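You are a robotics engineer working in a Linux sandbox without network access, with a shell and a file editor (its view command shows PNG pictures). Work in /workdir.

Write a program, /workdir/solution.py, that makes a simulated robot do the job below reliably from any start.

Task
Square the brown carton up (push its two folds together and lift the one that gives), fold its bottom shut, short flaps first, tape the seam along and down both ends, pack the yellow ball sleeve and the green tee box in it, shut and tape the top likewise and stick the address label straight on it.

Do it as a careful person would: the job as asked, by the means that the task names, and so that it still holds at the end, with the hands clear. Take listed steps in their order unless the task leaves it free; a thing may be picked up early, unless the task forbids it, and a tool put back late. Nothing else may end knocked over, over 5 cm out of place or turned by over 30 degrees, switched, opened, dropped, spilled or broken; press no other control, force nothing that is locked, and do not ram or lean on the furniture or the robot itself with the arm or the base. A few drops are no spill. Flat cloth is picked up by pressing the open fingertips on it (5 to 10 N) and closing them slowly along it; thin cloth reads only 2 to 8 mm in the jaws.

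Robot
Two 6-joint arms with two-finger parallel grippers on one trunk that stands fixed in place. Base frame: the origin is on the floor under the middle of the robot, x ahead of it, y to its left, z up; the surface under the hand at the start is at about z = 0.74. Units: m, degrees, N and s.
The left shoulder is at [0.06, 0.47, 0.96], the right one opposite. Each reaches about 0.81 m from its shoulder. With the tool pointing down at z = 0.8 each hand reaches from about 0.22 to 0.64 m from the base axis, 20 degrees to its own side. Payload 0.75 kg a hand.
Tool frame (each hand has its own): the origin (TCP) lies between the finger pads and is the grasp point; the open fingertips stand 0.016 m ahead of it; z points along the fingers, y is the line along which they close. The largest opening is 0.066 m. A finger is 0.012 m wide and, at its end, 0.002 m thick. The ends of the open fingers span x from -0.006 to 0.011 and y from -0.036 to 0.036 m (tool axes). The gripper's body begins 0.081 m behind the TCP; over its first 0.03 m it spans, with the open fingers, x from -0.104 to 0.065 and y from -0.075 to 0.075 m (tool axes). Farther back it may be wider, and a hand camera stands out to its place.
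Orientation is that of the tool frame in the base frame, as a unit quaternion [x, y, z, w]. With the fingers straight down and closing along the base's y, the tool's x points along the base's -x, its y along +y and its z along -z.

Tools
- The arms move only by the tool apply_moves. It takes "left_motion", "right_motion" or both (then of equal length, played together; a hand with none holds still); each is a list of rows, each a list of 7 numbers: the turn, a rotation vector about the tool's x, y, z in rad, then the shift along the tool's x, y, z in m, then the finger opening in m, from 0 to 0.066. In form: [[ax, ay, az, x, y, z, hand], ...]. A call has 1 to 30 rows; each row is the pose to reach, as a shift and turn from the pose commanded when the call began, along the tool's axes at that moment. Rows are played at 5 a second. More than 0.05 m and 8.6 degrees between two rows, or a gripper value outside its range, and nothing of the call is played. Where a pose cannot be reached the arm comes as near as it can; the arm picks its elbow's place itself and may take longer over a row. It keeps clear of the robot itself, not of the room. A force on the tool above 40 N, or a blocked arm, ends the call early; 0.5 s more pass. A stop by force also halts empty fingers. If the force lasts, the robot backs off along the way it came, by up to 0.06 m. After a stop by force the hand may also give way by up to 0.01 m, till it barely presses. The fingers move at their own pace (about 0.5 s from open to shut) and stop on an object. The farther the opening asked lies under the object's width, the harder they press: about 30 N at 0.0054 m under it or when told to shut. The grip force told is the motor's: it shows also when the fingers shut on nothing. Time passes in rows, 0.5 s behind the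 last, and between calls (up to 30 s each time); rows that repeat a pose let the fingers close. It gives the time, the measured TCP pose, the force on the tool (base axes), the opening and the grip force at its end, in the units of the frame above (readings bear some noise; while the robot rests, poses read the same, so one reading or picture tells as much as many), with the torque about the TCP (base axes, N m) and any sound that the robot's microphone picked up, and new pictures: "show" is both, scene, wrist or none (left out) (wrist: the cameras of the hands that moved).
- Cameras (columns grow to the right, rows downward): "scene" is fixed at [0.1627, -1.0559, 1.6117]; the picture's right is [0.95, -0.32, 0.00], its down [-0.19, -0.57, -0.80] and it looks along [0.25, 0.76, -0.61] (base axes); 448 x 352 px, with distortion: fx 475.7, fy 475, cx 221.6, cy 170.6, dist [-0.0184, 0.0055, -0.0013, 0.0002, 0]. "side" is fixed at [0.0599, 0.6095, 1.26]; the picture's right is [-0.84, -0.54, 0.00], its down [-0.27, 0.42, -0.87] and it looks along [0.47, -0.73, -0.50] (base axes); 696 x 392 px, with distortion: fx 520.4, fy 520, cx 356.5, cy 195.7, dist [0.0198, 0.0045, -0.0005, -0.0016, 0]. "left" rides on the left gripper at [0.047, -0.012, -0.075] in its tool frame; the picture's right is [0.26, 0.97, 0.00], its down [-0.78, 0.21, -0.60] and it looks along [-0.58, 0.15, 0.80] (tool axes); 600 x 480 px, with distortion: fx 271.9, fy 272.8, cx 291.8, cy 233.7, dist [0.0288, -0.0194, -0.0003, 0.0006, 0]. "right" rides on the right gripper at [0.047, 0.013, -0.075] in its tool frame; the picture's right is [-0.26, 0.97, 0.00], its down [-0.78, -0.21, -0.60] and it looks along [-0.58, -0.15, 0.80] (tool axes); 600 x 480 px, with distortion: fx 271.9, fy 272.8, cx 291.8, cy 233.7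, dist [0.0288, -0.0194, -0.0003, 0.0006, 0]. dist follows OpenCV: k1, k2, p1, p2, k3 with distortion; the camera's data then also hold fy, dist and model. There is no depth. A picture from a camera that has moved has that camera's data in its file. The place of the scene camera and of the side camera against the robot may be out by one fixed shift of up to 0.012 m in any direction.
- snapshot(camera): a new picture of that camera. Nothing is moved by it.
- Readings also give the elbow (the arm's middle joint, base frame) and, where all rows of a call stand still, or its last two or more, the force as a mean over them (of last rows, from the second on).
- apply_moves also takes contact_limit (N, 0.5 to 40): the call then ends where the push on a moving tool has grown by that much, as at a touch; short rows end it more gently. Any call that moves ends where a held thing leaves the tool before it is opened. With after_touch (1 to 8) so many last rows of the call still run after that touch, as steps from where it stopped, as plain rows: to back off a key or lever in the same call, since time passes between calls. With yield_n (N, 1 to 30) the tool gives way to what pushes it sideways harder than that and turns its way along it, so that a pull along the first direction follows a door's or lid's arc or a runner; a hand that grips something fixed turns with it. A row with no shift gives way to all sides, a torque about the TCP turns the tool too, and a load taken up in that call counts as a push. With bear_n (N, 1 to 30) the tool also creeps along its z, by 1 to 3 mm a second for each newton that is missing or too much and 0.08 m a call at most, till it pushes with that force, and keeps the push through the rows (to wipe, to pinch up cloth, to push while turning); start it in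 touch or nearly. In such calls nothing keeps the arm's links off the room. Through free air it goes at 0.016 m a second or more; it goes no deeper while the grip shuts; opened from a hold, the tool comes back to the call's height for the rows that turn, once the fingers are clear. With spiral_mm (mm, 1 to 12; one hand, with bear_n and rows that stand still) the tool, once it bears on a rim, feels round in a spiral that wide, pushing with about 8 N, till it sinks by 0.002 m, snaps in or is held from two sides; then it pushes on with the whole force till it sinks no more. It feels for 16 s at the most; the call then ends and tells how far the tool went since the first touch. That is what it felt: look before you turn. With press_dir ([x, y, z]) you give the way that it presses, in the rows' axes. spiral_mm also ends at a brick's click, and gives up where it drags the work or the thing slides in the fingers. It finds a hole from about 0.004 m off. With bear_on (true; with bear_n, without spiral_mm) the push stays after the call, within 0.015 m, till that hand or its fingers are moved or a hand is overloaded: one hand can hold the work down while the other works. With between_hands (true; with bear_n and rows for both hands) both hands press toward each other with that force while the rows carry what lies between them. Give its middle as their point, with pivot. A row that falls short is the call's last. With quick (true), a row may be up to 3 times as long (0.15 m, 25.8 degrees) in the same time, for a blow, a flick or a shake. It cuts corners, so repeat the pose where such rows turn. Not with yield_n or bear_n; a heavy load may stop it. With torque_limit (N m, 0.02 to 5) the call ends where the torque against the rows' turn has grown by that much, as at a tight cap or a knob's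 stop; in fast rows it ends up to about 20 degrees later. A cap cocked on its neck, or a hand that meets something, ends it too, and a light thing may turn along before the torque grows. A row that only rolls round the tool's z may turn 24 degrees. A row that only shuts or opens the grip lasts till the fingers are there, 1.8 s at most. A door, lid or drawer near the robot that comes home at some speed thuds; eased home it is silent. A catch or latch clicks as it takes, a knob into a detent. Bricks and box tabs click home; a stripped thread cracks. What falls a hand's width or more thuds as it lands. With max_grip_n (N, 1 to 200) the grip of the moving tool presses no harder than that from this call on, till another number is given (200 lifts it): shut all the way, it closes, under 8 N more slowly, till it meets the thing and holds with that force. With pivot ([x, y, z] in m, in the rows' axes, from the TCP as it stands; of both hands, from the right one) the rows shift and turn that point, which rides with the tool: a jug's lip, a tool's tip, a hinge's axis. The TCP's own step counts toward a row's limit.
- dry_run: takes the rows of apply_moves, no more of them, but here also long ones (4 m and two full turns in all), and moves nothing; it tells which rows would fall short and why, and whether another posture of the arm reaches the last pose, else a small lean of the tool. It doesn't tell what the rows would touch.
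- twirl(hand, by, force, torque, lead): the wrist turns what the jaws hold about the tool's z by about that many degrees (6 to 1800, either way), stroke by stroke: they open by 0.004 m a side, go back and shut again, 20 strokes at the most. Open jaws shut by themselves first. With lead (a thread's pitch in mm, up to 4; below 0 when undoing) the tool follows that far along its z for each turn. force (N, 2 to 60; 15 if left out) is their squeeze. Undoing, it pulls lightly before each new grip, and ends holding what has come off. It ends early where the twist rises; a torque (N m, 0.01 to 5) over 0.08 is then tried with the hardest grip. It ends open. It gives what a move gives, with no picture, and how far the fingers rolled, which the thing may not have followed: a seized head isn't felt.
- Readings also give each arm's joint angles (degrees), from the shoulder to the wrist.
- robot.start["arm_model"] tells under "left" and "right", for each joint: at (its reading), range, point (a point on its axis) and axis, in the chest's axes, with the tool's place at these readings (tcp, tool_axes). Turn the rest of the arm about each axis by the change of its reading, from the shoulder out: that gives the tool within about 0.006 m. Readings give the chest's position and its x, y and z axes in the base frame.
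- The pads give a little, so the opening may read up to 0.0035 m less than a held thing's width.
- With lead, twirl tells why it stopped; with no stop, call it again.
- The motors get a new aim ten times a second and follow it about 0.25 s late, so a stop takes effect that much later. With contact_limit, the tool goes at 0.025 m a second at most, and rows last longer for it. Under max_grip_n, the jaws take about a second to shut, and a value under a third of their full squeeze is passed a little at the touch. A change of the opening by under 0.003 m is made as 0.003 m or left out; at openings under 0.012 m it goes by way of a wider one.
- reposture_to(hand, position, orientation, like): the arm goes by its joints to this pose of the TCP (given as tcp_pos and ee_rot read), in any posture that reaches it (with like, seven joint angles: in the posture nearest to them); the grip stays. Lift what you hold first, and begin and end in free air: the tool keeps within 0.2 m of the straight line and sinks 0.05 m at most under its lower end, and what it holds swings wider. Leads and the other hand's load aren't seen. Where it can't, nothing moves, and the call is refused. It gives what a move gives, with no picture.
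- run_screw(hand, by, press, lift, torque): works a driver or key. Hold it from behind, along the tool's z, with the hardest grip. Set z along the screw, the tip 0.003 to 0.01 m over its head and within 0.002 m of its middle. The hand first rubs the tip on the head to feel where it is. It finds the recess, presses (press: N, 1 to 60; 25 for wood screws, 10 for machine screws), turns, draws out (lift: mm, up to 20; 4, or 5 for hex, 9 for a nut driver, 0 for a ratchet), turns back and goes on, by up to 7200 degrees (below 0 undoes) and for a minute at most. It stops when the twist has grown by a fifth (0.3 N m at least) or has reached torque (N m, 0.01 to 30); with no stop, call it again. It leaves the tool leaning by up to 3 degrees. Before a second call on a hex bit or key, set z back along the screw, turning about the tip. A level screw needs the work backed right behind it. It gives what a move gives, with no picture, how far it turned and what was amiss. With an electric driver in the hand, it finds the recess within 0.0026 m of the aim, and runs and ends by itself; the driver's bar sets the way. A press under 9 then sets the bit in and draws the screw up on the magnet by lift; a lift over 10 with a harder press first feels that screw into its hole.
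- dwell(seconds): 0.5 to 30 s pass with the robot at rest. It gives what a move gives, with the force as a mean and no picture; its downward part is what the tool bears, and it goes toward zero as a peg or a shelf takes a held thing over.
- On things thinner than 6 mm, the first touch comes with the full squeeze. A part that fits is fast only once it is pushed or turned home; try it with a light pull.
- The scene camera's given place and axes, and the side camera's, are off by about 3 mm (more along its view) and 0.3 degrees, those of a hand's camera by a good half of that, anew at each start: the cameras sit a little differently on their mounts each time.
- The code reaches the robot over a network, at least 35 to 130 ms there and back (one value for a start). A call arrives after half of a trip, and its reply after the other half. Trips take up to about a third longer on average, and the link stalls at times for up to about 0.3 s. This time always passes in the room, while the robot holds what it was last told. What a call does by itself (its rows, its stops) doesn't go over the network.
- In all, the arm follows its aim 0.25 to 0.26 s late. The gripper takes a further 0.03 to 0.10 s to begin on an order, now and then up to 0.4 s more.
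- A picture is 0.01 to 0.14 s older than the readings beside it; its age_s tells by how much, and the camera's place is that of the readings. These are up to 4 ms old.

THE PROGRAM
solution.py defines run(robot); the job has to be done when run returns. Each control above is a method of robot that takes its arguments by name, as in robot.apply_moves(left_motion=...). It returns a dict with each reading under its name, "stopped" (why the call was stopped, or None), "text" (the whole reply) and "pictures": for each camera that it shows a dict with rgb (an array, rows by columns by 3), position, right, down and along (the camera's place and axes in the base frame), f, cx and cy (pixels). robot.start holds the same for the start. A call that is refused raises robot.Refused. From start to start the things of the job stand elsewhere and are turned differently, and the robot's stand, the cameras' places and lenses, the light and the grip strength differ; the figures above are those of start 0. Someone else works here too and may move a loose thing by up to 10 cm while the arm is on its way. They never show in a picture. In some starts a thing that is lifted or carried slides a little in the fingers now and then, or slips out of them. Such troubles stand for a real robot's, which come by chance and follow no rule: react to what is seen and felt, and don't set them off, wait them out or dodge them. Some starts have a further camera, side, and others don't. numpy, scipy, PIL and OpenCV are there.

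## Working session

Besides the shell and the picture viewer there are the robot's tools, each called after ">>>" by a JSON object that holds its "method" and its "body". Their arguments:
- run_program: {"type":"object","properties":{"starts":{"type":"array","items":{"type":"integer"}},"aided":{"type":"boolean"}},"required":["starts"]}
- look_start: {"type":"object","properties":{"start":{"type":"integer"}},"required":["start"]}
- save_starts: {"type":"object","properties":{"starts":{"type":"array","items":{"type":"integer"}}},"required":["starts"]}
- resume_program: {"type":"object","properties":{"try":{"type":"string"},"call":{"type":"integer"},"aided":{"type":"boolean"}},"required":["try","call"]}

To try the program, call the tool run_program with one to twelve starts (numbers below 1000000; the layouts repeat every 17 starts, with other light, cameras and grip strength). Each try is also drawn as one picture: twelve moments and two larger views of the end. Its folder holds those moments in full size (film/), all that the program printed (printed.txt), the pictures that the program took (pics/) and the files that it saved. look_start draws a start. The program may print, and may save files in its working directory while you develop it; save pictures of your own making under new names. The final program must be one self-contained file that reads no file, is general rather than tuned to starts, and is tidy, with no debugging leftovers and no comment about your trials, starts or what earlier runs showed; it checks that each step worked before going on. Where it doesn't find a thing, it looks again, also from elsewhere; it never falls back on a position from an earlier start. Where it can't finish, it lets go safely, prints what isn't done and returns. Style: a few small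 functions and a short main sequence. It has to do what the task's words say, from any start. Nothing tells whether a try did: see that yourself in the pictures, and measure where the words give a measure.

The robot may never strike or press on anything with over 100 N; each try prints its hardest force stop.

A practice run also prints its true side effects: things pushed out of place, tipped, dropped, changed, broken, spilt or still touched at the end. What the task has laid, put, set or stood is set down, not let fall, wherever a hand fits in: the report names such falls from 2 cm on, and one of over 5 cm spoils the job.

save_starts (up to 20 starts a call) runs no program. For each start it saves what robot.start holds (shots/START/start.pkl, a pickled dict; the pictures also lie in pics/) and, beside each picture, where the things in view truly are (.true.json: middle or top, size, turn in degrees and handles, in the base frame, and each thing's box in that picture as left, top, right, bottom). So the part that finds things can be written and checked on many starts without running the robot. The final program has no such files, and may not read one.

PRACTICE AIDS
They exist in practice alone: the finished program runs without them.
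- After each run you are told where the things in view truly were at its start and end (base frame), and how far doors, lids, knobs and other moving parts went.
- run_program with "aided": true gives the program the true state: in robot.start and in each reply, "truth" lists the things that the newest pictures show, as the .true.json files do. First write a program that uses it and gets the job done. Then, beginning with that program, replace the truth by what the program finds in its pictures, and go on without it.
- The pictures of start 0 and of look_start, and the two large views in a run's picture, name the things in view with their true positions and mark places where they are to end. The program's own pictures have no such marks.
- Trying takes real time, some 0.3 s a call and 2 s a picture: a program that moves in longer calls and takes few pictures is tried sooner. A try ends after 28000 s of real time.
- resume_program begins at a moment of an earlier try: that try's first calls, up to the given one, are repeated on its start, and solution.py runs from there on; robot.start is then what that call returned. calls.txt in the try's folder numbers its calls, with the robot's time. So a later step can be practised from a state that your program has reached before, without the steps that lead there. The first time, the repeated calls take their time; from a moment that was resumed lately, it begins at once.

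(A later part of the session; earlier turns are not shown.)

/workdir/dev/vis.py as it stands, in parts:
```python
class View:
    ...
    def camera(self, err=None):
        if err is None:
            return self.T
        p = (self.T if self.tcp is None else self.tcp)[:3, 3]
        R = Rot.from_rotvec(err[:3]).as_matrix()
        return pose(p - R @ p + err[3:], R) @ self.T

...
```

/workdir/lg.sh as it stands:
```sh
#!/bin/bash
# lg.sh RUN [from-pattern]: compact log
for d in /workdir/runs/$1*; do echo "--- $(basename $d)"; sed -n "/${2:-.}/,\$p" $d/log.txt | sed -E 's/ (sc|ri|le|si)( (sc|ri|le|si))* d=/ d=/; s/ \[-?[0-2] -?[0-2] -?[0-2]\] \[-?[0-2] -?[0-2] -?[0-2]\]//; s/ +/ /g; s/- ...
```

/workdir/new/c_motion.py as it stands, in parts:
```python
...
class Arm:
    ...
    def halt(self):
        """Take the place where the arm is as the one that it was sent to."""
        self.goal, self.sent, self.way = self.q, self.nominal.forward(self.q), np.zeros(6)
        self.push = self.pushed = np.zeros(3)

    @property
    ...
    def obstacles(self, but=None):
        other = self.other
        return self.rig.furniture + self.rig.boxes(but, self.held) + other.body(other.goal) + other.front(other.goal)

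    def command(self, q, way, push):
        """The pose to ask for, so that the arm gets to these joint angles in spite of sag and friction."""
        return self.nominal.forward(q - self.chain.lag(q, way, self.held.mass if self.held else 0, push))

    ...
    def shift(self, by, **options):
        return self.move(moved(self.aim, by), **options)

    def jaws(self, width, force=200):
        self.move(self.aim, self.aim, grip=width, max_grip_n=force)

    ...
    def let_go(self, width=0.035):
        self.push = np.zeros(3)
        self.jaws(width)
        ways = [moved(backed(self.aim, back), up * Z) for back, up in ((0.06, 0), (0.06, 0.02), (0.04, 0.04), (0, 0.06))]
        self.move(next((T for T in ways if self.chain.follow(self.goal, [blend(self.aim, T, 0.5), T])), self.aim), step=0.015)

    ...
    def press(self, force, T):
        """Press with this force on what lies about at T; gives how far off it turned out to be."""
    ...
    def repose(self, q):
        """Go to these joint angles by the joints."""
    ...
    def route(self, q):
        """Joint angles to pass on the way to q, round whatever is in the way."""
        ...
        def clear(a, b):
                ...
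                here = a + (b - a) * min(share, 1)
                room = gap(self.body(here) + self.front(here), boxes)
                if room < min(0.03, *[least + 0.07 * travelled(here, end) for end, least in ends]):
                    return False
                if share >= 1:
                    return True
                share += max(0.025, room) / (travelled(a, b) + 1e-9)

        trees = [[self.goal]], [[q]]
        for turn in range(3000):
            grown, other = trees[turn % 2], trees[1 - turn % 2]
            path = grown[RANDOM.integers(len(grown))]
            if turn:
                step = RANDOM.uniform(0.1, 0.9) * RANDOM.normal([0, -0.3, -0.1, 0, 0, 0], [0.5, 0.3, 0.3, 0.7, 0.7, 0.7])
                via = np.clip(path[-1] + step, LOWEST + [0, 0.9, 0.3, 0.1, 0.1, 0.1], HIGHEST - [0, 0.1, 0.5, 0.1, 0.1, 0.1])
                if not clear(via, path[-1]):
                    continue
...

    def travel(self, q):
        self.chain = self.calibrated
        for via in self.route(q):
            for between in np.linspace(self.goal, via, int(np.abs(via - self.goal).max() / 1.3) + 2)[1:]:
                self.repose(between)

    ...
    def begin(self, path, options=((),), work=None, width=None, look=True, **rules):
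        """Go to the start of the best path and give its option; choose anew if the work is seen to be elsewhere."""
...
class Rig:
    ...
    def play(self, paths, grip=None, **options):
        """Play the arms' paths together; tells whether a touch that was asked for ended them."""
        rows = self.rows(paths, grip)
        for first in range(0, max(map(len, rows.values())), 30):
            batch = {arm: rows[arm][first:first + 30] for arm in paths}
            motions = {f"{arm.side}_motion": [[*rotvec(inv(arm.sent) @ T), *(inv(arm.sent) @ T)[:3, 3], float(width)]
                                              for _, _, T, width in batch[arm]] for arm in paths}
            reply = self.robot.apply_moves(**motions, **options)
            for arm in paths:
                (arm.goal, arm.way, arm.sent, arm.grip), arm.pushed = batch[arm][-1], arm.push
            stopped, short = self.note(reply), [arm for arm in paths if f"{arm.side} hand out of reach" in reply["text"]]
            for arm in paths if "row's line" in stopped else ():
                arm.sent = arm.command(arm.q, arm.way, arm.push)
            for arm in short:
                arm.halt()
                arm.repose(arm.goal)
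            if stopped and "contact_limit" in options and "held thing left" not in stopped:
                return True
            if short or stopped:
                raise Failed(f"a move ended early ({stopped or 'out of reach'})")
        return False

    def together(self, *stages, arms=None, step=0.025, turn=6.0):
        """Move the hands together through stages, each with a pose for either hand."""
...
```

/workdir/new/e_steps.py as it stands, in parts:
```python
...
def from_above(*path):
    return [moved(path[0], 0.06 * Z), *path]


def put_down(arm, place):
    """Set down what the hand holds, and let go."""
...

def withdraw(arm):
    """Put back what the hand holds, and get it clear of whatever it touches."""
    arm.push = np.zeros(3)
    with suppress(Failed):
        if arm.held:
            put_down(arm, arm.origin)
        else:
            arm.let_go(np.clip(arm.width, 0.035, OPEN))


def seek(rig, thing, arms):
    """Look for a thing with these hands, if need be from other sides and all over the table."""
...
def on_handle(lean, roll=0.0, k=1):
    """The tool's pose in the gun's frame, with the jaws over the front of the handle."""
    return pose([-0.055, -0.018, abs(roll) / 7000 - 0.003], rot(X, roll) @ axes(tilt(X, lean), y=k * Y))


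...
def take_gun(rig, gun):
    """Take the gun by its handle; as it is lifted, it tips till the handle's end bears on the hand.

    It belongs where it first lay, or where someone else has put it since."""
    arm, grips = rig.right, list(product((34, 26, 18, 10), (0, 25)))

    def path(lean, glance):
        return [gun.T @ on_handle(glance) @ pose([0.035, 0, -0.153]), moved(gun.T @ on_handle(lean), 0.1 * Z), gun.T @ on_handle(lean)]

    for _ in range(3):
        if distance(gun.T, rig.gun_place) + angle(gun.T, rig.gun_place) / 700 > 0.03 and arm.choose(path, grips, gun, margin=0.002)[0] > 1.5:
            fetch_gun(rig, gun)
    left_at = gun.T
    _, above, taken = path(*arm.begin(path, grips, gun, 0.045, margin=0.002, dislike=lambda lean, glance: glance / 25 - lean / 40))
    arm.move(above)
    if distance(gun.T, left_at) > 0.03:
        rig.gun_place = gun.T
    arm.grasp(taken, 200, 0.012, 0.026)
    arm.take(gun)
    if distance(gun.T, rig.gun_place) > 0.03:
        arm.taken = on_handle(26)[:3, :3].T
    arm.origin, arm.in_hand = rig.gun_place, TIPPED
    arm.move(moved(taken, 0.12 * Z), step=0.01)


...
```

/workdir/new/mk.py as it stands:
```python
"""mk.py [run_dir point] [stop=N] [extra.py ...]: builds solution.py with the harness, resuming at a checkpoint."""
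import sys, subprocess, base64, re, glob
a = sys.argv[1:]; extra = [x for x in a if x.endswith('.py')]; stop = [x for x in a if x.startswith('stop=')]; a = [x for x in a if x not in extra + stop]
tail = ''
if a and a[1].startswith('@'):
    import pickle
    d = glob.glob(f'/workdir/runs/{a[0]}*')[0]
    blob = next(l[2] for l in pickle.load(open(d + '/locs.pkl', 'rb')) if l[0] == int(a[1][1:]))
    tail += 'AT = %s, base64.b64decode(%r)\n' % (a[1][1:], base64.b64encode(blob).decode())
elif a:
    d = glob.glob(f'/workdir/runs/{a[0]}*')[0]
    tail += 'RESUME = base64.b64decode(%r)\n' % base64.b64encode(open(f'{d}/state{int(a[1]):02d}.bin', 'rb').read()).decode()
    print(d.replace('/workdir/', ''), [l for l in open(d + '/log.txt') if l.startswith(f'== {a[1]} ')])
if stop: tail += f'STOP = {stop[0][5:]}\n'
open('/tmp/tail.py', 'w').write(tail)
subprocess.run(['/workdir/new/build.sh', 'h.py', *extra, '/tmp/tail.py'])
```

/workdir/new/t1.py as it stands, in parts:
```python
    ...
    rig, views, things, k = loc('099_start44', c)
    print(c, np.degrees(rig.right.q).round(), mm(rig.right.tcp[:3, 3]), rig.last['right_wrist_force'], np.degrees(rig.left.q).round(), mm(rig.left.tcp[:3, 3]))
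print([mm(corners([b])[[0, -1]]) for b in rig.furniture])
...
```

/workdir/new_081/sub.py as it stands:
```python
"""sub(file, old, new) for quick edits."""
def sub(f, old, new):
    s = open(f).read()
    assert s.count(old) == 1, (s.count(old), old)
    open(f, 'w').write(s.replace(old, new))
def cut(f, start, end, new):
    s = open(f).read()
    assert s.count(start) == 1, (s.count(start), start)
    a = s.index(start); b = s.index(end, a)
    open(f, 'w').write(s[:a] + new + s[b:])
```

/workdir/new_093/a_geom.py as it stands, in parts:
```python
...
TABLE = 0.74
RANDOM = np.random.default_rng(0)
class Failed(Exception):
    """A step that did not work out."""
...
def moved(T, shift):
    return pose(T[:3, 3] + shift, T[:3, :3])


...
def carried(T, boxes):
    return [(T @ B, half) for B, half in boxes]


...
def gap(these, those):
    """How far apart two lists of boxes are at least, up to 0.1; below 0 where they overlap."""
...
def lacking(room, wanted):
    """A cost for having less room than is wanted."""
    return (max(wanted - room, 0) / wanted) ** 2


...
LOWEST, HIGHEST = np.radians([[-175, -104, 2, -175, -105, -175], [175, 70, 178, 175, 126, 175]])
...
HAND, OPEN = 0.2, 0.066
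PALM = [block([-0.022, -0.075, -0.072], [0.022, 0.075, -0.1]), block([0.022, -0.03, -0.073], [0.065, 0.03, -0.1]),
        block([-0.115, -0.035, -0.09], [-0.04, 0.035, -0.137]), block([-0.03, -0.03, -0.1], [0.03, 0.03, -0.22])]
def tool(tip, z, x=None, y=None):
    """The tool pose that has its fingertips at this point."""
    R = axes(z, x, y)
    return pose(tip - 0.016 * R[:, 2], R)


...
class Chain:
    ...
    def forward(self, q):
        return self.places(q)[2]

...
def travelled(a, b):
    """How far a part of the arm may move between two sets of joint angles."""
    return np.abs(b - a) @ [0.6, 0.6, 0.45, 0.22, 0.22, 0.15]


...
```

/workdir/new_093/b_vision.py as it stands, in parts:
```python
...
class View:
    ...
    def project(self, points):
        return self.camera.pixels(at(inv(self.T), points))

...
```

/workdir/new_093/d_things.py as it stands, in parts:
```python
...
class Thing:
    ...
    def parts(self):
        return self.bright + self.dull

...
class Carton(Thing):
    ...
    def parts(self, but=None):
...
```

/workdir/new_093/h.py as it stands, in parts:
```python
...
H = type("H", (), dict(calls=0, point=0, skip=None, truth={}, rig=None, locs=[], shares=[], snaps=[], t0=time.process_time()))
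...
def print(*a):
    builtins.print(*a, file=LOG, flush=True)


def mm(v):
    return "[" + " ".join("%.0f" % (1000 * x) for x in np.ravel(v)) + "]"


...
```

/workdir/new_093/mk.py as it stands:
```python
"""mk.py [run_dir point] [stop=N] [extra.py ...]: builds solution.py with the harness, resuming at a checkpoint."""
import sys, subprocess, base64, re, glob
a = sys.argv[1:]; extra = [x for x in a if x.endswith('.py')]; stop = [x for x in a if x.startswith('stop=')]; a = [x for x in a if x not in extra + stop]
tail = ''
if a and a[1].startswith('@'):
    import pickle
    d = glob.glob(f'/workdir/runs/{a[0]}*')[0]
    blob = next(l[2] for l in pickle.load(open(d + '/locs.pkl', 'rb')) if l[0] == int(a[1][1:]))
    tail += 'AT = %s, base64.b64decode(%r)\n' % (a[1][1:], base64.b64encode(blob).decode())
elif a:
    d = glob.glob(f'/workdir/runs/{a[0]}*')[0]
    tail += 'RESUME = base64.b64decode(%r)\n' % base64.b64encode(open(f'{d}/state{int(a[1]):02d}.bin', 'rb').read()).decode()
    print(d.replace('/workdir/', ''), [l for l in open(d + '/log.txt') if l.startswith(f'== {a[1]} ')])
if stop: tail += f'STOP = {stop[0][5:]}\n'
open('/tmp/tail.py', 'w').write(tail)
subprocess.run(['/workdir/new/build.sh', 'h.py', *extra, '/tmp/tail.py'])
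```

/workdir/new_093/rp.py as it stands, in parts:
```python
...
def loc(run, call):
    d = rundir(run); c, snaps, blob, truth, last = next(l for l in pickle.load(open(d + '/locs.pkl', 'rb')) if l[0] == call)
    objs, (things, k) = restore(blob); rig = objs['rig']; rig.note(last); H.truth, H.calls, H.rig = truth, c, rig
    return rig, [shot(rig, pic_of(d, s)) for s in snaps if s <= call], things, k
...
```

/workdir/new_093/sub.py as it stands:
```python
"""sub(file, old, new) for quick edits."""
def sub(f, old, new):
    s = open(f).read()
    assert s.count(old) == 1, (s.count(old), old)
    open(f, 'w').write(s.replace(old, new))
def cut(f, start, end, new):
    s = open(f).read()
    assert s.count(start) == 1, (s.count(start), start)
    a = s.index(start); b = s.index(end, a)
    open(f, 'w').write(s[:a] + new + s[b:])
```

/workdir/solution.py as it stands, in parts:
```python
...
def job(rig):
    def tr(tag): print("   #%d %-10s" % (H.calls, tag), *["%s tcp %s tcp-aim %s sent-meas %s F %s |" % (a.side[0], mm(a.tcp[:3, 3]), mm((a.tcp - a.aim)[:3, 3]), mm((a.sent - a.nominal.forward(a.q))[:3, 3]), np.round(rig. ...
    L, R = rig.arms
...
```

```bash
cd /workdir/new; cat > ed.py <<'EOF'
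from sub import *
sub('c_motion.py', '''        self.goal, self.sent, self.way = self.q, self.nominal.forward(self.q), np.zeros(6)
        self.push = self.pushed = np.zeros(3)
''', '''        self.goal, self.way = self.q, np.zeros(6)
        self.push = self.pushed = np.zeros(3)
        self.sent = self.command(self.goal, self.way, self.push)
''')
sub('c_motion.py', '''            for arm in paths if "row's line" in stopped else ():
                arm.sent = arm.command(arm.q, arm.way, arm.push)
''', '')
EOF
python3 ed.py; cat > x1.py <<'EOF'

def job(rig):
    def tr(tag): print("   #%d %-10s" % (H.calls, tag), *["%s tcp-aim %s F %s |" % (a.side[0], mm((a.tcp - a.aim)[:3, 3]), np.round(rig.last[a.side + "_wrist_force"])) for a in rig.arms])
    def wiggle():
        rig.together([moved(a.aim, 0.03 * Z) for a in rig.arms]); tr("up 30")
        rig.together([moved(a.aim, -0.012 * Z) for a in rig.arms]); tr("down 12")
    L, R = rig.arms
    T = L.aim
    L.halt(); L.press(-16 * Z, T); tr("l press")
    R.begin(lambda: from_above(tool(np.array([0.45, -0.4, TABLE + 0.01]), -Z, x=-X)), width=0.0)
    with suppress(Failed): R.shift(-0.12 * Z, step=0.012)
    wiggle()
    for a in rig.arms: a.repose(a.goal + [0, -0.02, 0, 0, 0, 0])
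    tr("short"); wiggle()
    for a in rig.arms: a.repose(a.goal + [0, -0.2, 0, 0, 0, 0.3])
    tr("long"); wiggle()
    for a in rig.arms: a.repose(a.goal - [0, -0.2, 0, 0, 0, 0.3])
    tr("long"); wiggle()
EOF
python3 mk.py 099_start44 @746 x1.py
```

```text
(no output)
```

>>> {"method": "resume_program", "body": {"try": "runs/099_start44", "call": 746, "aided": true}}

```text
start 44: the program ran to its end; ended at 933 s after 20 calls; force stops 1, the hardest at 64 N; side effects: none; picture: runs/103_start44/film.png
truly, at the start (base frame, m): brown carton middle [0.44, -0.148, 0.742], turned -81.0 degrees; yellow ball sleeve middle [0.368, 0.134, 0.763], turned 90.0 degrees; brown carton inside top [0.396, -0.155, 0.818], turned -81.0 degrees; green tee box middle [0.479, 0.145, 0.755], turned 175.0 degrees; address label middle [0.586, 0.138, 0.815], turned -73.0 degrees; brown carton left bottom flap middle [0.352, -0.131, 0.748], turned to 0.0 degrees (shut 90.0, open 0.0); brown carton front bottom flap middle [0.353, -0.162, 0.742], turned to 0.0 degrees (shut 90.0, open 0.0); brown carton left wall middle [0.436, -0.118, 0.748], turned to 2.0 degrees (shut 90.0, open 0.0); brown carton back bottom flap middle [0.376, -0.31, 0.751], turned to 0.0 degrees (shut 90.0, open 0.0); brown carton back wall middle [0.463, -0.296, 0.751], turned to 178.0 degrees (shut 90.0, open 0.0); brown carton right bottom flap middle [0.384, -0.339, 0.744], turned to -0.0 degrees (shut 90.0, open 0.0); brown carton right wall middle [0.468, -0.326, 0.744], turned to 2.0 degrees (shut 90.0, open 0.0); brown carton left top flap middle [0.52, -0.105, 0.748], turned to 0.0 degrees (shut 90.0, open 0.0); brown carton front top flap middle [0.528, -0.134, 0.742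], turned to 0.0 degrees (shut 90.0, open 0.0); brown carton back top flap middle [0.551, -0.282, 0.751], turned to 0.0 degrees (shut 90.0, open 0.0); label feeder middle [0.62, 0.148, 0.777], turned -73.0 degrees
truly, at the end (base frame, m): brown carton middle [0.486, -0.042, 0.866], turned 90.0 degrees; yellow ball sleeve middle [0.484, 0.397, 0.763], turned 180.0 degrees; brown carton inside top [0.41, -0.041, 0.911], turned 90.0 degrees; green tee box middle [0.546, 0.309, 0.755], turned -180.0 degrees; address label middle [0.586, 0.138, 0.815], turned -73.0 degrees; brown carton right bottom flap middle [0.41, 0.027, 0.913], turned to 90.7 degrees (shut 90.0, open 0.0); brown carton back bottom flap middle [0.371, -0.041, 0.917], turned to 89.9 degrees (shut 90.0, open 0.0); brown carton front bottom flap middle [0.448, -0.041, 0.917], turned to 90.0 degrees (shut 90.0, open 0.0); brown carton right wall middle [0.41, 0.066, 0.866], turned to 90.1 degrees (shut 90.0, open 0.0); brown carton left bottom flap middle [0.409, -0.11, 0.913], turned to 89.7 degrees (shut 90.0, open 0.0); brown carton back wall middle [0.333, -0.041, 0.866], turned to 89.9 degrees (shut 90.0, open 0.0); brown carton left wall middle [0.409, -0.148, 0.866], turned to 90.1 degrees (shut 90.0, open 0.0); brown carton left top flap middle [0.409, -0.148, 0.782], turned to -0.0 degrees (shut 90.0, open 0.0); brown carton back top flap middle [0.333, -0.041, 0.778], turned to 0.1 degrees (shut 90.0, open 0.0); red tape gun middle [0.683, -0.536, 0.769], turned 48.0 degrees; label feeder middle [0.62, 0.148, 0.777], turned -73.0 degrees
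truly, parts that move: brown carton left bottom flap turns from 90 (shut) to 0 (open) degrees: 0 at the start, 0 to 89.7 on the way, 89.7 at the end; brown carton front bottom flap turns from 90 (shut) to 0 (open) degrees: 0 at the start, 0 to 90 on the way, 90 at the end; brown carton left wall turns from 90 (shut) to 0 (open) degrees: 2 at the start, 2 to 90.1 on the way, 90.1 at the end; brown carton back bottom flap turns from 90 (shut) to 0 (open) degrees: 0 at the start, 0 to 89.9 on the way, 89.9 at the end; brown carton back wall turns from 90 (shut) to 0 (open) degrees: 178 at the start, 89.9 to 178 on the way, 89.9 at the end; brown carton right bottom flap turns from 90 (shut) to 0 (open) degrees: -0 at the start, -0 to 90.7 on the way, 90.7 at the end; brown carton right wall turns from 90 (shut) to 0 (open) degrees: 2 at the start, 2 to 90.1 on the way, 90.1 at the end; brown carton left top flap turns from 90 (shut) to 0 (open) degrees: 0 at the start, 0 to 0 on the way, -0 at the end
```

```bash
cd /workdir; grep -v "press l job\|STOP" runs/103_start44/log.txt | cut -c1-290 
```

```text
   #748 l press    l tcp-aim [1 0 -1] F [-2.  4. 14.] | r tcp-aim [-0 1 -1] F [ 2. -1.  2.] |
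  r job cost 0.08 [] [ 10  21 108  -1  51   8]
   #753 up 30      l tcp-aim [0 1 -4] F [ 0. -0. -3.] | r tcp-aim [-1 2 -3] F [ 0.  0. -3.] |
   #754 down 12    l tcp-aim [1 1 -4] F [1. 0. 2.] | r tcp-aim [2 3 1] F [0. 0. 3.] |
   #756 short      l tcp-aim [1 1 -1] F [ 2. -1. -2.] | r tcp-aim [2 2 -0] F [ 4.  1. -2.] |
   #757 up 30      l tcp-aim [1 0 -0] F [-0. -0. -4.] | r tcp-aim [-1 1 -1] F [-0.  0. -4.] |
   #758 down 12    l tcp-aim [0 0 0] F [ 1. -0.  1.] | r tcp-aim [-1 0 0] F [-0. -0.  2.] |
   #760 long       l tcp-aim [1 1 -1] F [ 0. -1. -2.] | r tcp-aim [-1 0 -2] F [-1.  0. -2.] |
   #761 up 30      l tcp-aim [2 1 1] F [ 0. -1. -2.] | r tcp-aim [1 0 -0] F [ 1. -0. -4.] |
   #762 down 12    l tcp-aim [0 -0 1] F [ 3. -3.  1.] | r tcp-aim [0 1 1] F [1. 0. 2.] |
   #764 long       l tcp-aim [-0 -1 1] F [-2.  2. -0.] | r tcp-aim [-0 -0 1] F [-0.  1.  1.] |
   #765 up 30      l tcp-aim [0 -1 -0] F [ 1. -1. -3.] | r tcp-aim [0 1 -1] F [ 0.  0. -4.] |
   #766 down 12    l tcp-aim [-1 -1 0] F [ 0. -1.  1.] | r tcp-aim [1 0 1] F [1. 1. 2.] |
```

```bash
cd /workdir/new; cat > ed.py <<'EOF'
from sub import *
cut('c_motion.py', '        trees = [[self.goal]], [[q]]', '    def travel(self', '''        def shortened(path):
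            k = next(k for k in range(len(path) - 1, 0, -1) if k == 1 or clear(path[0], path[k]))
            return path[:1] + (shortened(path[k:]) if k < len(path) - 1 else path[k:])

        trees, routes = ([[self.goal]], [[q]]), []
        for turn in range(3000):
            grown, other = trees[turn % 2], trees[1 - turn % 2]
            path = grown[RANDOM.integers(len(grown))]
            if turn:
                step = RANDOM.uniform(0.1, 0.9) * RANDOM.normal([0, -0.3, -0.1, 0, 0, 0], [0.5, 0.3, 0.3, 0.7, 0.7, 0.7])
                via = np.clip(path[-1] + step, LOWEST + [0, 0.9, 0.85, 0.1, 0.1, 0.1], HIGHEST - [0, 0.1, 0.5, 0.1, 0.1, 0.1])
                if not clear(via, path[-1]):
                    continue
                path = path + [via]
                grown.append(path)
            rest = min(other, key=lambda branch: travelled(branch[-1], path[-1]))
            if clear(path[-1], rest[-1]):
                routes.append(shortened(rest + path[::-1] if turn % 2 else path + rest[::-1]))
                if not turn or len(routes) == 6:
                    break
        if not routes:
            raise Failed(f"the {self.side} arm finds no free way")
        return min(routes, key=lambda route: sum(map(travelled, route, route[1:])))[1:]

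''')
sub('e_steps.py', '''    with suppress(Failed):
        if arm.held:
            put_down(arm, arm.origin)
        else:
            arm.let_go(np.clip(arm.width, 0.035, OPEN))
''', '''    for _ in range(3):
        with suppress(Failed):
            return put_down(arm, arm.origin) if arm.held else arm.let_go(np.clip(arm.width, 0.035, OPEN))
''')
sub('e_steps.py', '''            withdraw(arm)
        seek(rig, thing''', '''            withdraw(arm)
            if arm.held:
                raise Failed(f"the {arm.held.name} cannot be put down")
        seek(rig, thing''')
sub('e_steps.py', '''    with suppress(Failed):
        arm.jaws(0.05)
    arm.let_go(0.05)
    seek(rig, gun, [arm])
''', '''    withdraw(arm)
    seek(rig, gun, [arm])
''')
EOF
python3 ed.py; sed -n '/def fetch_gun/,/^def rolling/p' e_steps.py | head -30; time python3 mock.py 3 5 9 14
```

```text
def fetch_gun(rig, gun):
    """Slide the gun along the table, by any hold on its handle, toward where it belongs."""
    arm = rig.right

    def way(share):
        return [blend(gun.T, rig.gun_place, s) for s in np.linspace(0, share, 4)]

    def path(share, *grip):
        poses = [T @ on_handle(*grip) for T in way(share)]
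        return [backed(poses[0], 0.1), *poses]

    def dislike(share, lean, roll, k):
        swept = [box for T in way(share)[1:] for box in gun.placed(T).boxes()]
        return lacking(gap(swept, rig.furniture[1:] + rig.boxes(gun)), 0.01) + abs(roll) / 100 - share

    option = arm.begin(path, product((0.3, 0.6, 1), (-20, 0, 20, 34), range(-40, 41, 20), (1, -1)), gun, 0.05, margin=0.002,
                       dislike=dislike)
    _, taken, *rest = path(*option)
    arm.grasp(taken, 200, 0.012, 0.04)
    arm.move(*rest, step=0.01)
    gun.T = way(option[0])[-1]
    withdraw(arm)
    seek(rig, gun, [arm])


def take_gun(rig, gun):
    """Take the gun by its handle; as it is lifted, it tips till the handle's end bears on the hand.

    It belongs where it first lay, or where someone else has put it since."""
    arm, grips = rig.right, list(product((34, 26, 18, 10), (0, 25)))
--- layout 3
places [410 -40] [410 30] [440 -95] 110 [490 340] 180 [550 250] 0
  r stand_up/carry cost 1.49 [22, -20, 1] [  71    7  146 -140   47   80]
DONE #618 t=1034 cpu=73
--- layout 5
places [360 -140] [330 30] [360 -220] 100 [490 250] 0 [490 340] 0
  r stand_up/carry cost 1.32 [22, -10, 1] [104   1 153 -87  67  66]
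DONE #607 t=1015 cpu=69
--- layout 9
places [370 -50] [370 30] [400 -95] 110 [520 310] 180 [490 400] 0
  l slide/drag cost 1.18 [0.14, -0.03, 30.0, -45.0] [ 61  53  55 -12  43  22]
DONE #607 t=1015 cpu=66
--- layout 14
places [410 -40] [410 30] [400 -95] 80 [490 400] 180 [550 310] 180
  r stand_up/carry cost 1.37 [22, -20, 1] [ 90  28 107 -81  70  50]
  l pack/pick cost 1.23 [1, 29, 180] [ 11  20 112 -15  20  23]
DONE #601 t=1005 cpu=71
real	2m25.107s
user	4m39.569s
sys	0m0.240s
```

```bash
cd /workdir/new; cat > ed.py <<'EOF'
from sub import *
sub('e_steps.py', "arm.let_go(np.clip(arm.width, 0.035, OPEN))", "arm.let_go(np.clip(arm.width + 0.015 * (not arm.grip), 0.035, OPEN))")
sub('e_steps.py', '''        return lacking(gap(swept, rig.furniture[1:] + rig.boxes(gun)), 0.01) + abs(roll) / 100 - share
''', '''        rooms = gap(swept, rig.furniture[1:] + rig.boxes(gun)), gap(carried(on_handle(lean, roll, k), PALM), gun.parts())
        return lacking(min(rooms), 0.01) + abs(roll) / 100 - share
''')
sub('e_steps.py', '''gun, 0.05, margin=0.002,
                       dislike=dislike)''', '''gun, 0.05,
                       boxes=arm.obstacles(gun), dislike=dislike)''')
EOF
python3 ed.py; cd ..; grep -h "press l shut_long" runs/093*/log.txt runs/086*/log.txt | awk '{printf "%s%s ", $7, (NR%2?"":";")}'; echo; ./lg.sh 093_start46 '== 33' ; ./lg.sh 093_start36 '== 33'
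```

```text
14] 6]; 11] 3]; 11] 5]; 9] 6]; 9] 2]; 11] 6]; 8] 3]; 9] 3]; 8] 2]; 3] 1]; 7] 5]; 12] 6]; 9] 3]; 
--- 093_start46
== 33 lay #1129 t=1436 cpu=173
 #1136 see label_carton/lay 0.91 d=1 [414 -40] 90 sk 90 err [0 -2 2] 0 w90 t 92 90 90 90
 l label_carton/lay cost 0.11 [] [ 38 31 93 84 57 -26]
 #1143 see label_carton/lay label 0.72 0.13 0.19 0.27 0.56 0.72 0.72 0.68 0.76 0.64 0.26 0.15 0.89 d=8 [375 -38] -96 err [-2 2 11] -7 tilt 32 err [-1 -1 2] 0 w90 t 92 90 90 90
 r label_carton/press_on cost 0.07 [25, -1] [ 46 22 90 20 52 -54]
 #1147 press r label_carton/press_on [0 0 -1] [ 1. -2. 9.]
 #1173 see label_carton label 0.99 d=12 [375 -46] -84 err [2 -2 2] -1 tilt 0 err [0 -1 2] 0 w90 t 92 90 90 90
DONE #1173 t=1483 cpu=177
end w90 t 92 90 90 90
--- 093_start36
== 33 lay #1145 t=1424 cpu=171
 #1147 REFUSED reposture_to it found no way there; nothing moved
 #1156 see label_carton/lay 0.93 d=8 [409 -56] 89 sk 89 err [-6 1 2] 0 w90 t 91 90 90 90
 l label_carton/lay cost 0.15 [] [ 40 32 91 87 52 -22]
 #1161 see label_carton/lay label 0.78 0.06 0.09 0.16 0.15 0.36 0.78 0.65 0.28 0.22 0.15 0.0 0.79 0.86 d=15 [362 -67] -92 err [-11 -13 14] -2 tilt 31 err [-6 2 2] 0 w90 t 91 90 90 90
 r label_carton/press_on cost 0.08 [25, -1] [ 44 18 96 23 48 -58]
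 #1166 press r label_carton/press_on [0 0 -3] [-2. -4. 13.]
 #1191 see label_carton label 0.98 d=14 [377 -44] -88 err [-5 -1 2] 0 tilt 0 err [-7 1 2] 0 w90 t 91 90 90 90
DONE #1191 t=1477 cpu=174
end w90 t 91 90 90 90
```

```bash
cd /workdir/new; cat > t1.py <<'EOF'
from rp import *
ims = []
for run, c in (('093_start46', 1143), ('093_start36', 1161), ('093_start45', 1117)):
    rig, views, things, k = loc(run, c)
    for v in views:
        u = v.project(things[0].T[:3, 3][None])[0].astype(int); r = int(0.085 * v.camera.K[0, 0] / np.linalg.norm(v.T[:3, 3] - things[0].T[:3, 3])) if hasattr(v.camera, 'K') else 60
        im = cv2.copyMakeBorder(v.rgb, 300, 300, 300, 300, 0)[300 + u[1] - r:300 + u[1] + r, 300 + u[0] - r:300 + u[0] + r]
        ims.append(cv2.resize(im, (300, 300), interpolation=cv2.INTER_CUBIC))
    ims += [np.zeros((300, 300, 3), np.uint8)] * (-len(ims) % 4)
cv2.imwrite('/workdir/v/a.png', np.vstack([np.hstack(ims[k:k + 4]) for k in range(0, len(ims), 4)])[..., ::-1])
EOF
python3 t1.py; sed -n 1,60p b_vision.py
```

```text
# ---------------------------------------------------------------- vision

def sample(image, pixels):
    pixels = np.asarray(pixels, np.float32)
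    rows = pixels.reshape(-1, pixels.shape[-2], 2)
    values = cv2.remap(image, rows[..., 0], rows[..., 1], cv2.INTER_LINEAR)
    return values.reshape(pixels.shape[:-1] + image.shape[2:])


class Camera:
    """A lens, its pose (on the tool, if an arm carries it) and the tint in which it shows the table."""

    def __init__(self, name, picture, mount, arm):
        self.name, self.mount, self.arm, self.white = name, mount, arm, np.zeros(3)
        self.size = np.shape(picture["rgb"])[:2]
        self.K = np.array([[picture["f"], 0, picture["cx"]], [0, picture.get("fy", picture["f"]), picture["cy"]], Z])
        self.dist = np.array(picture.get("dist", np.zeros(5)), float)

    def pixels(self, points):
        x, y = np.moveaxis(points[..., :2] / np.maximum(points[..., 2:], 0.002), -1, 0)
        k1, k2, p1, p2, _ = self.dist
        r2 = np.minimum(x * x + y * y, 2.2)
        scale = 1 + k1 * r2 + k2 * r2 * r2 + 2 * (p1 * np.clip(y, -2, 2) + p2 * np.clip(x, -2, 2))
        pixels = np.stack([x * scale + p2 * r2, y * scale + p1 * r2], -1) * np.diag(self.K)[:2] + self.K[:2, 2]
        return np.where(points[..., 2:] > 0, pixels, -1e4)

    def rays(self, pixels):
        flat = cv2.undistortPoints(np.asarray(pixels, float).reshape(-1, 1, 2), self.K, self.dist)[:, 0]
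        return unit(np.column_stack([flat, np.ones(len(flat))]))


class View:
    """What a camera sees from the pose T; `free` is where no part of the robot is in the picture."""

    def __init__(self, camera, T):
        self.camera, self.T, self.free = camera, T, np.ones(camera.size, np.uint8)

    def without(self, boxes):
        """A copy in which these boxes, and a margin round them, are not free."""
        other, free = copy.copy(self), np.ones_like(self.free)
        for box in boxes:
            points = at(inv(self.T), corners([box]))
            if points[:, 2].max() > 0.005:
                points[:, 2] = np.maximum(points[:, 2], 0.005)
                cv2.fillConvexPoly(free, cv2.convexHull(self.camera.pixels(points).astype(np.int32)), 0)
        other.free = self.free & cv2.erode(free, np.ones((9, 9), np.uint8))
        return other

    def develop(self, picture):
        """Take in the picture. A tint is the logarithm of red over green, green over blue and brightness."""
        self.rgb = np.asarray(picture["rgb"])
        logs = np.log(cv2.GaussianBlur(self.rgb.astype(np.float32), (0, 0), 0.9) + 6)
        self.tint = (logs @ [[1, 0, 1 / 3], [-1, 1, 1 / 3], [0, -1, 1 / 3]] - self.camera.white).astype(np.float32)
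        return self

    def posed(self, T):
        other = copy.copy(self)
        other.T = T
```

View /workdir/v/a.png

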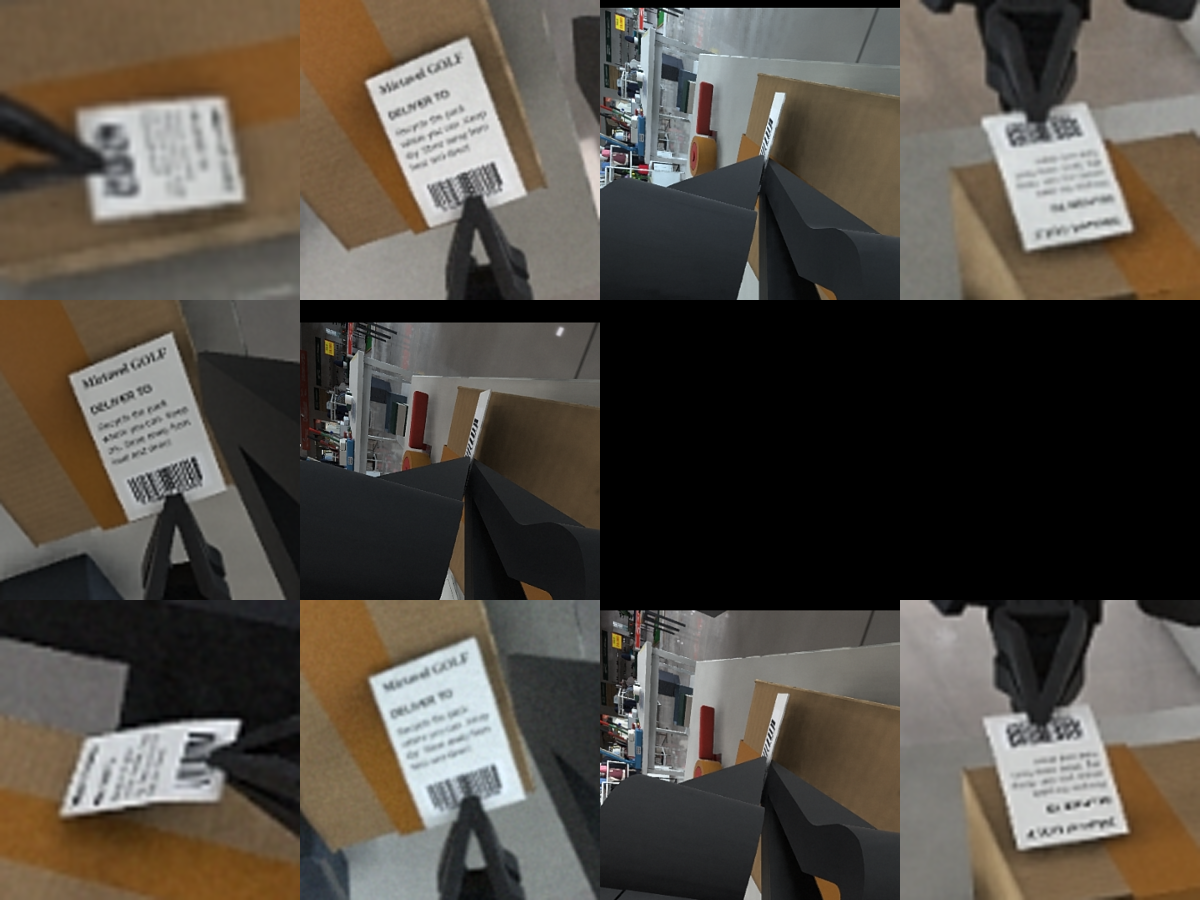

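```bash
cd /workdir/new && wc -l *.py && grep -n "def " e_steps.py | sed -n 1,200p
```

```text
   279 a_geom.py
   213 b_vision.py
   334 c_motion.py
   329 d_things.py
   946 e_steps.py
     9 ed.py
    34 f_main.py
   214 h.py
     8 lay.py
    16 mk.py
    39 mock.py
    12 mock0.py
    27 off.py
     7 peek.py
    19 pl.py
    35 rp.py
    10 sub.py
    10 t1.py
    13 t2.py
    38 t3.py
    35 t4.py
    41 t5.py
     8 t6.py
    24 t7.py
     8 t8.py
     9 t9.py
    18 x1.py
     7 x2.py
    14 x3.py
  2756 total
5:def from_above(*path):
9:def put_down(arm, place):
21:def withdraw(arm):
29:def seek(rig, thing, arms):
43:def strayed(rig, *things):
51:def attempt(step, rig, thing, *more, arms=None):
68:def dragging(carton, goal, x, z, lean, toward):
74:def drag(rig, carton, goal, spots):
79:    def dislike(x, z, lean, toward):
94:def brushing(rig, start, end):
100:def next_stop(rig, start, goal):
107:def slide(rig, carton, goal, hand):
127:def fold(skew):
132:def on_lying(carton, tip, lean, x, sway=0.0):
137:def at_low_fold(carton, off, along, sway, k):
144:def at_high_fold(carton, skew, off=0.0):
148:def on_upper_wall(carton, skew, side):
153:def push_folds(rig, carton):
158:    def tips(skew, off=0.0, up=0.0):
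161:    def push(force, skew):
184:def overbend(rig, carton):
188:    def top(side, skew=None):
209:def over_edge(x, lean, k):
214:def carrying(carton, place, pitch, lean, k):
226:def carry(rig, carton, place):
238:def square(rig, carton):
252:def stand_up(rig, carton):
262:def beside(rig, arm, side):
267:def take_flap(arm, T):
271:def hold(rig, carton, arm, place):
275:    def path(lean, k):
287:def crease_short(rig, carton):
291:    def bent(x, lean, k, folds):
294:    def path(x, lean, k, to):
306:def push_short(rig, carton, side, to):
312:    def pushing(option, folds, off=0.0):
317:    def folds(count):
329:def pinch_short(rig, carton):
333:    def path(x, sway, k):
355:def bend_long(rig, carton, side, back_to):
359:    def bent(lean, k, folds):
363:    def path(*grip):
377:def on_flaps(rig, carton, way):
379:    def path(lean, k):
385:def press_flaps(rig, carton, T):
393:def shut_right(rig, carton):
403:def shut_left(rig, carton):
415:def shut_long(rig, carton):
426:def shut(rig, carton):
433:def on_handle(lean, roll=0.0, k=1):
441:def fetch_gun(rig, gun):
445:    def way(share):
448:    def path(share, *grip):
452:    def dislike(share, lean, roll, k):
467:def take_gun(rig, gun):
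473:    def path(lean, glance):
492:def rolling(rig, x, z, lean=0.0, pry=0.0):
502:def roll_up(rig, carton):
521:def roll_along(rig, carton):
537:def taped(rig, carton, points):
541:def tape_strip(rig, gun):
553:def squeezing(way, hold, *grip):
559:def squeezing_cost(rig, way, holds, grips, dislike):
564:def squeeze(rig, carton, force, way, holds, grips, dislike):
569:    def hands(step, off):
586:def at_corner(out, _, roll, lean, k, off):
594:def turn(rig, carton):
599:    def dislike(roll, lean, k):
602:    def way(start, end):
605:    def holds(start, end):
609:    def cost(*stroke):
622:def hold_shut(rig, carton):
626:def tape(rig, carton):
639:def flipping(carton, place):
644:    def way():
648:    def on_wall(side, step, roll, k, off):
656:def flip(rig, carton):
668:def picking(thing, along, lean, turn_by, depth=0.016):
675:def pick(arm, thing, grips):
685:def unfit(rig, thing, T):
698:def effort(arm, thing, grips=PARKING):
702:def park(rig, thing):
719:def is_in(carton, thing):
723:def pack(rig, thing, along, roll, incline):
727:    def inside(x, height, yaw=0.0, rolled=0.0):
731:    def path(yaw):
734:    def above_floor():
758:def fill(rig, carton):
768:def on_label(sway, k):
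774:def label_place(carton, arm):
779:def peeling(feeder, *grip):
784:def laying(place, grip, height, ahead=0.0):
790:def plan_label(rig, feeder):
794:    def to_peel(arm, grip, *things):
798:    def to_lay(arm, grip):
802:    def aside(place):
811:def peel(rig, feeder, arm, grip):
820:def lay(rig, carton, arm, grip):
837:def press_on(rig, label, arm):
841:    def pad(x, lean, k):
861:def label_carton(rig, carton):
877:def turning_room(place):
881:def carton_room(place):
885:def best_place(rig, fixed, room, wish, weights, labour=lambda place: 0):
887:    def cost(place):
895:def flipping_cost(rig, place):
901:def squaring_room(rig, flat):
909:def squaring_cost(rig, fixed, place):
926:def plan_places(rig):
942:def clear_bench(rig, _):
```

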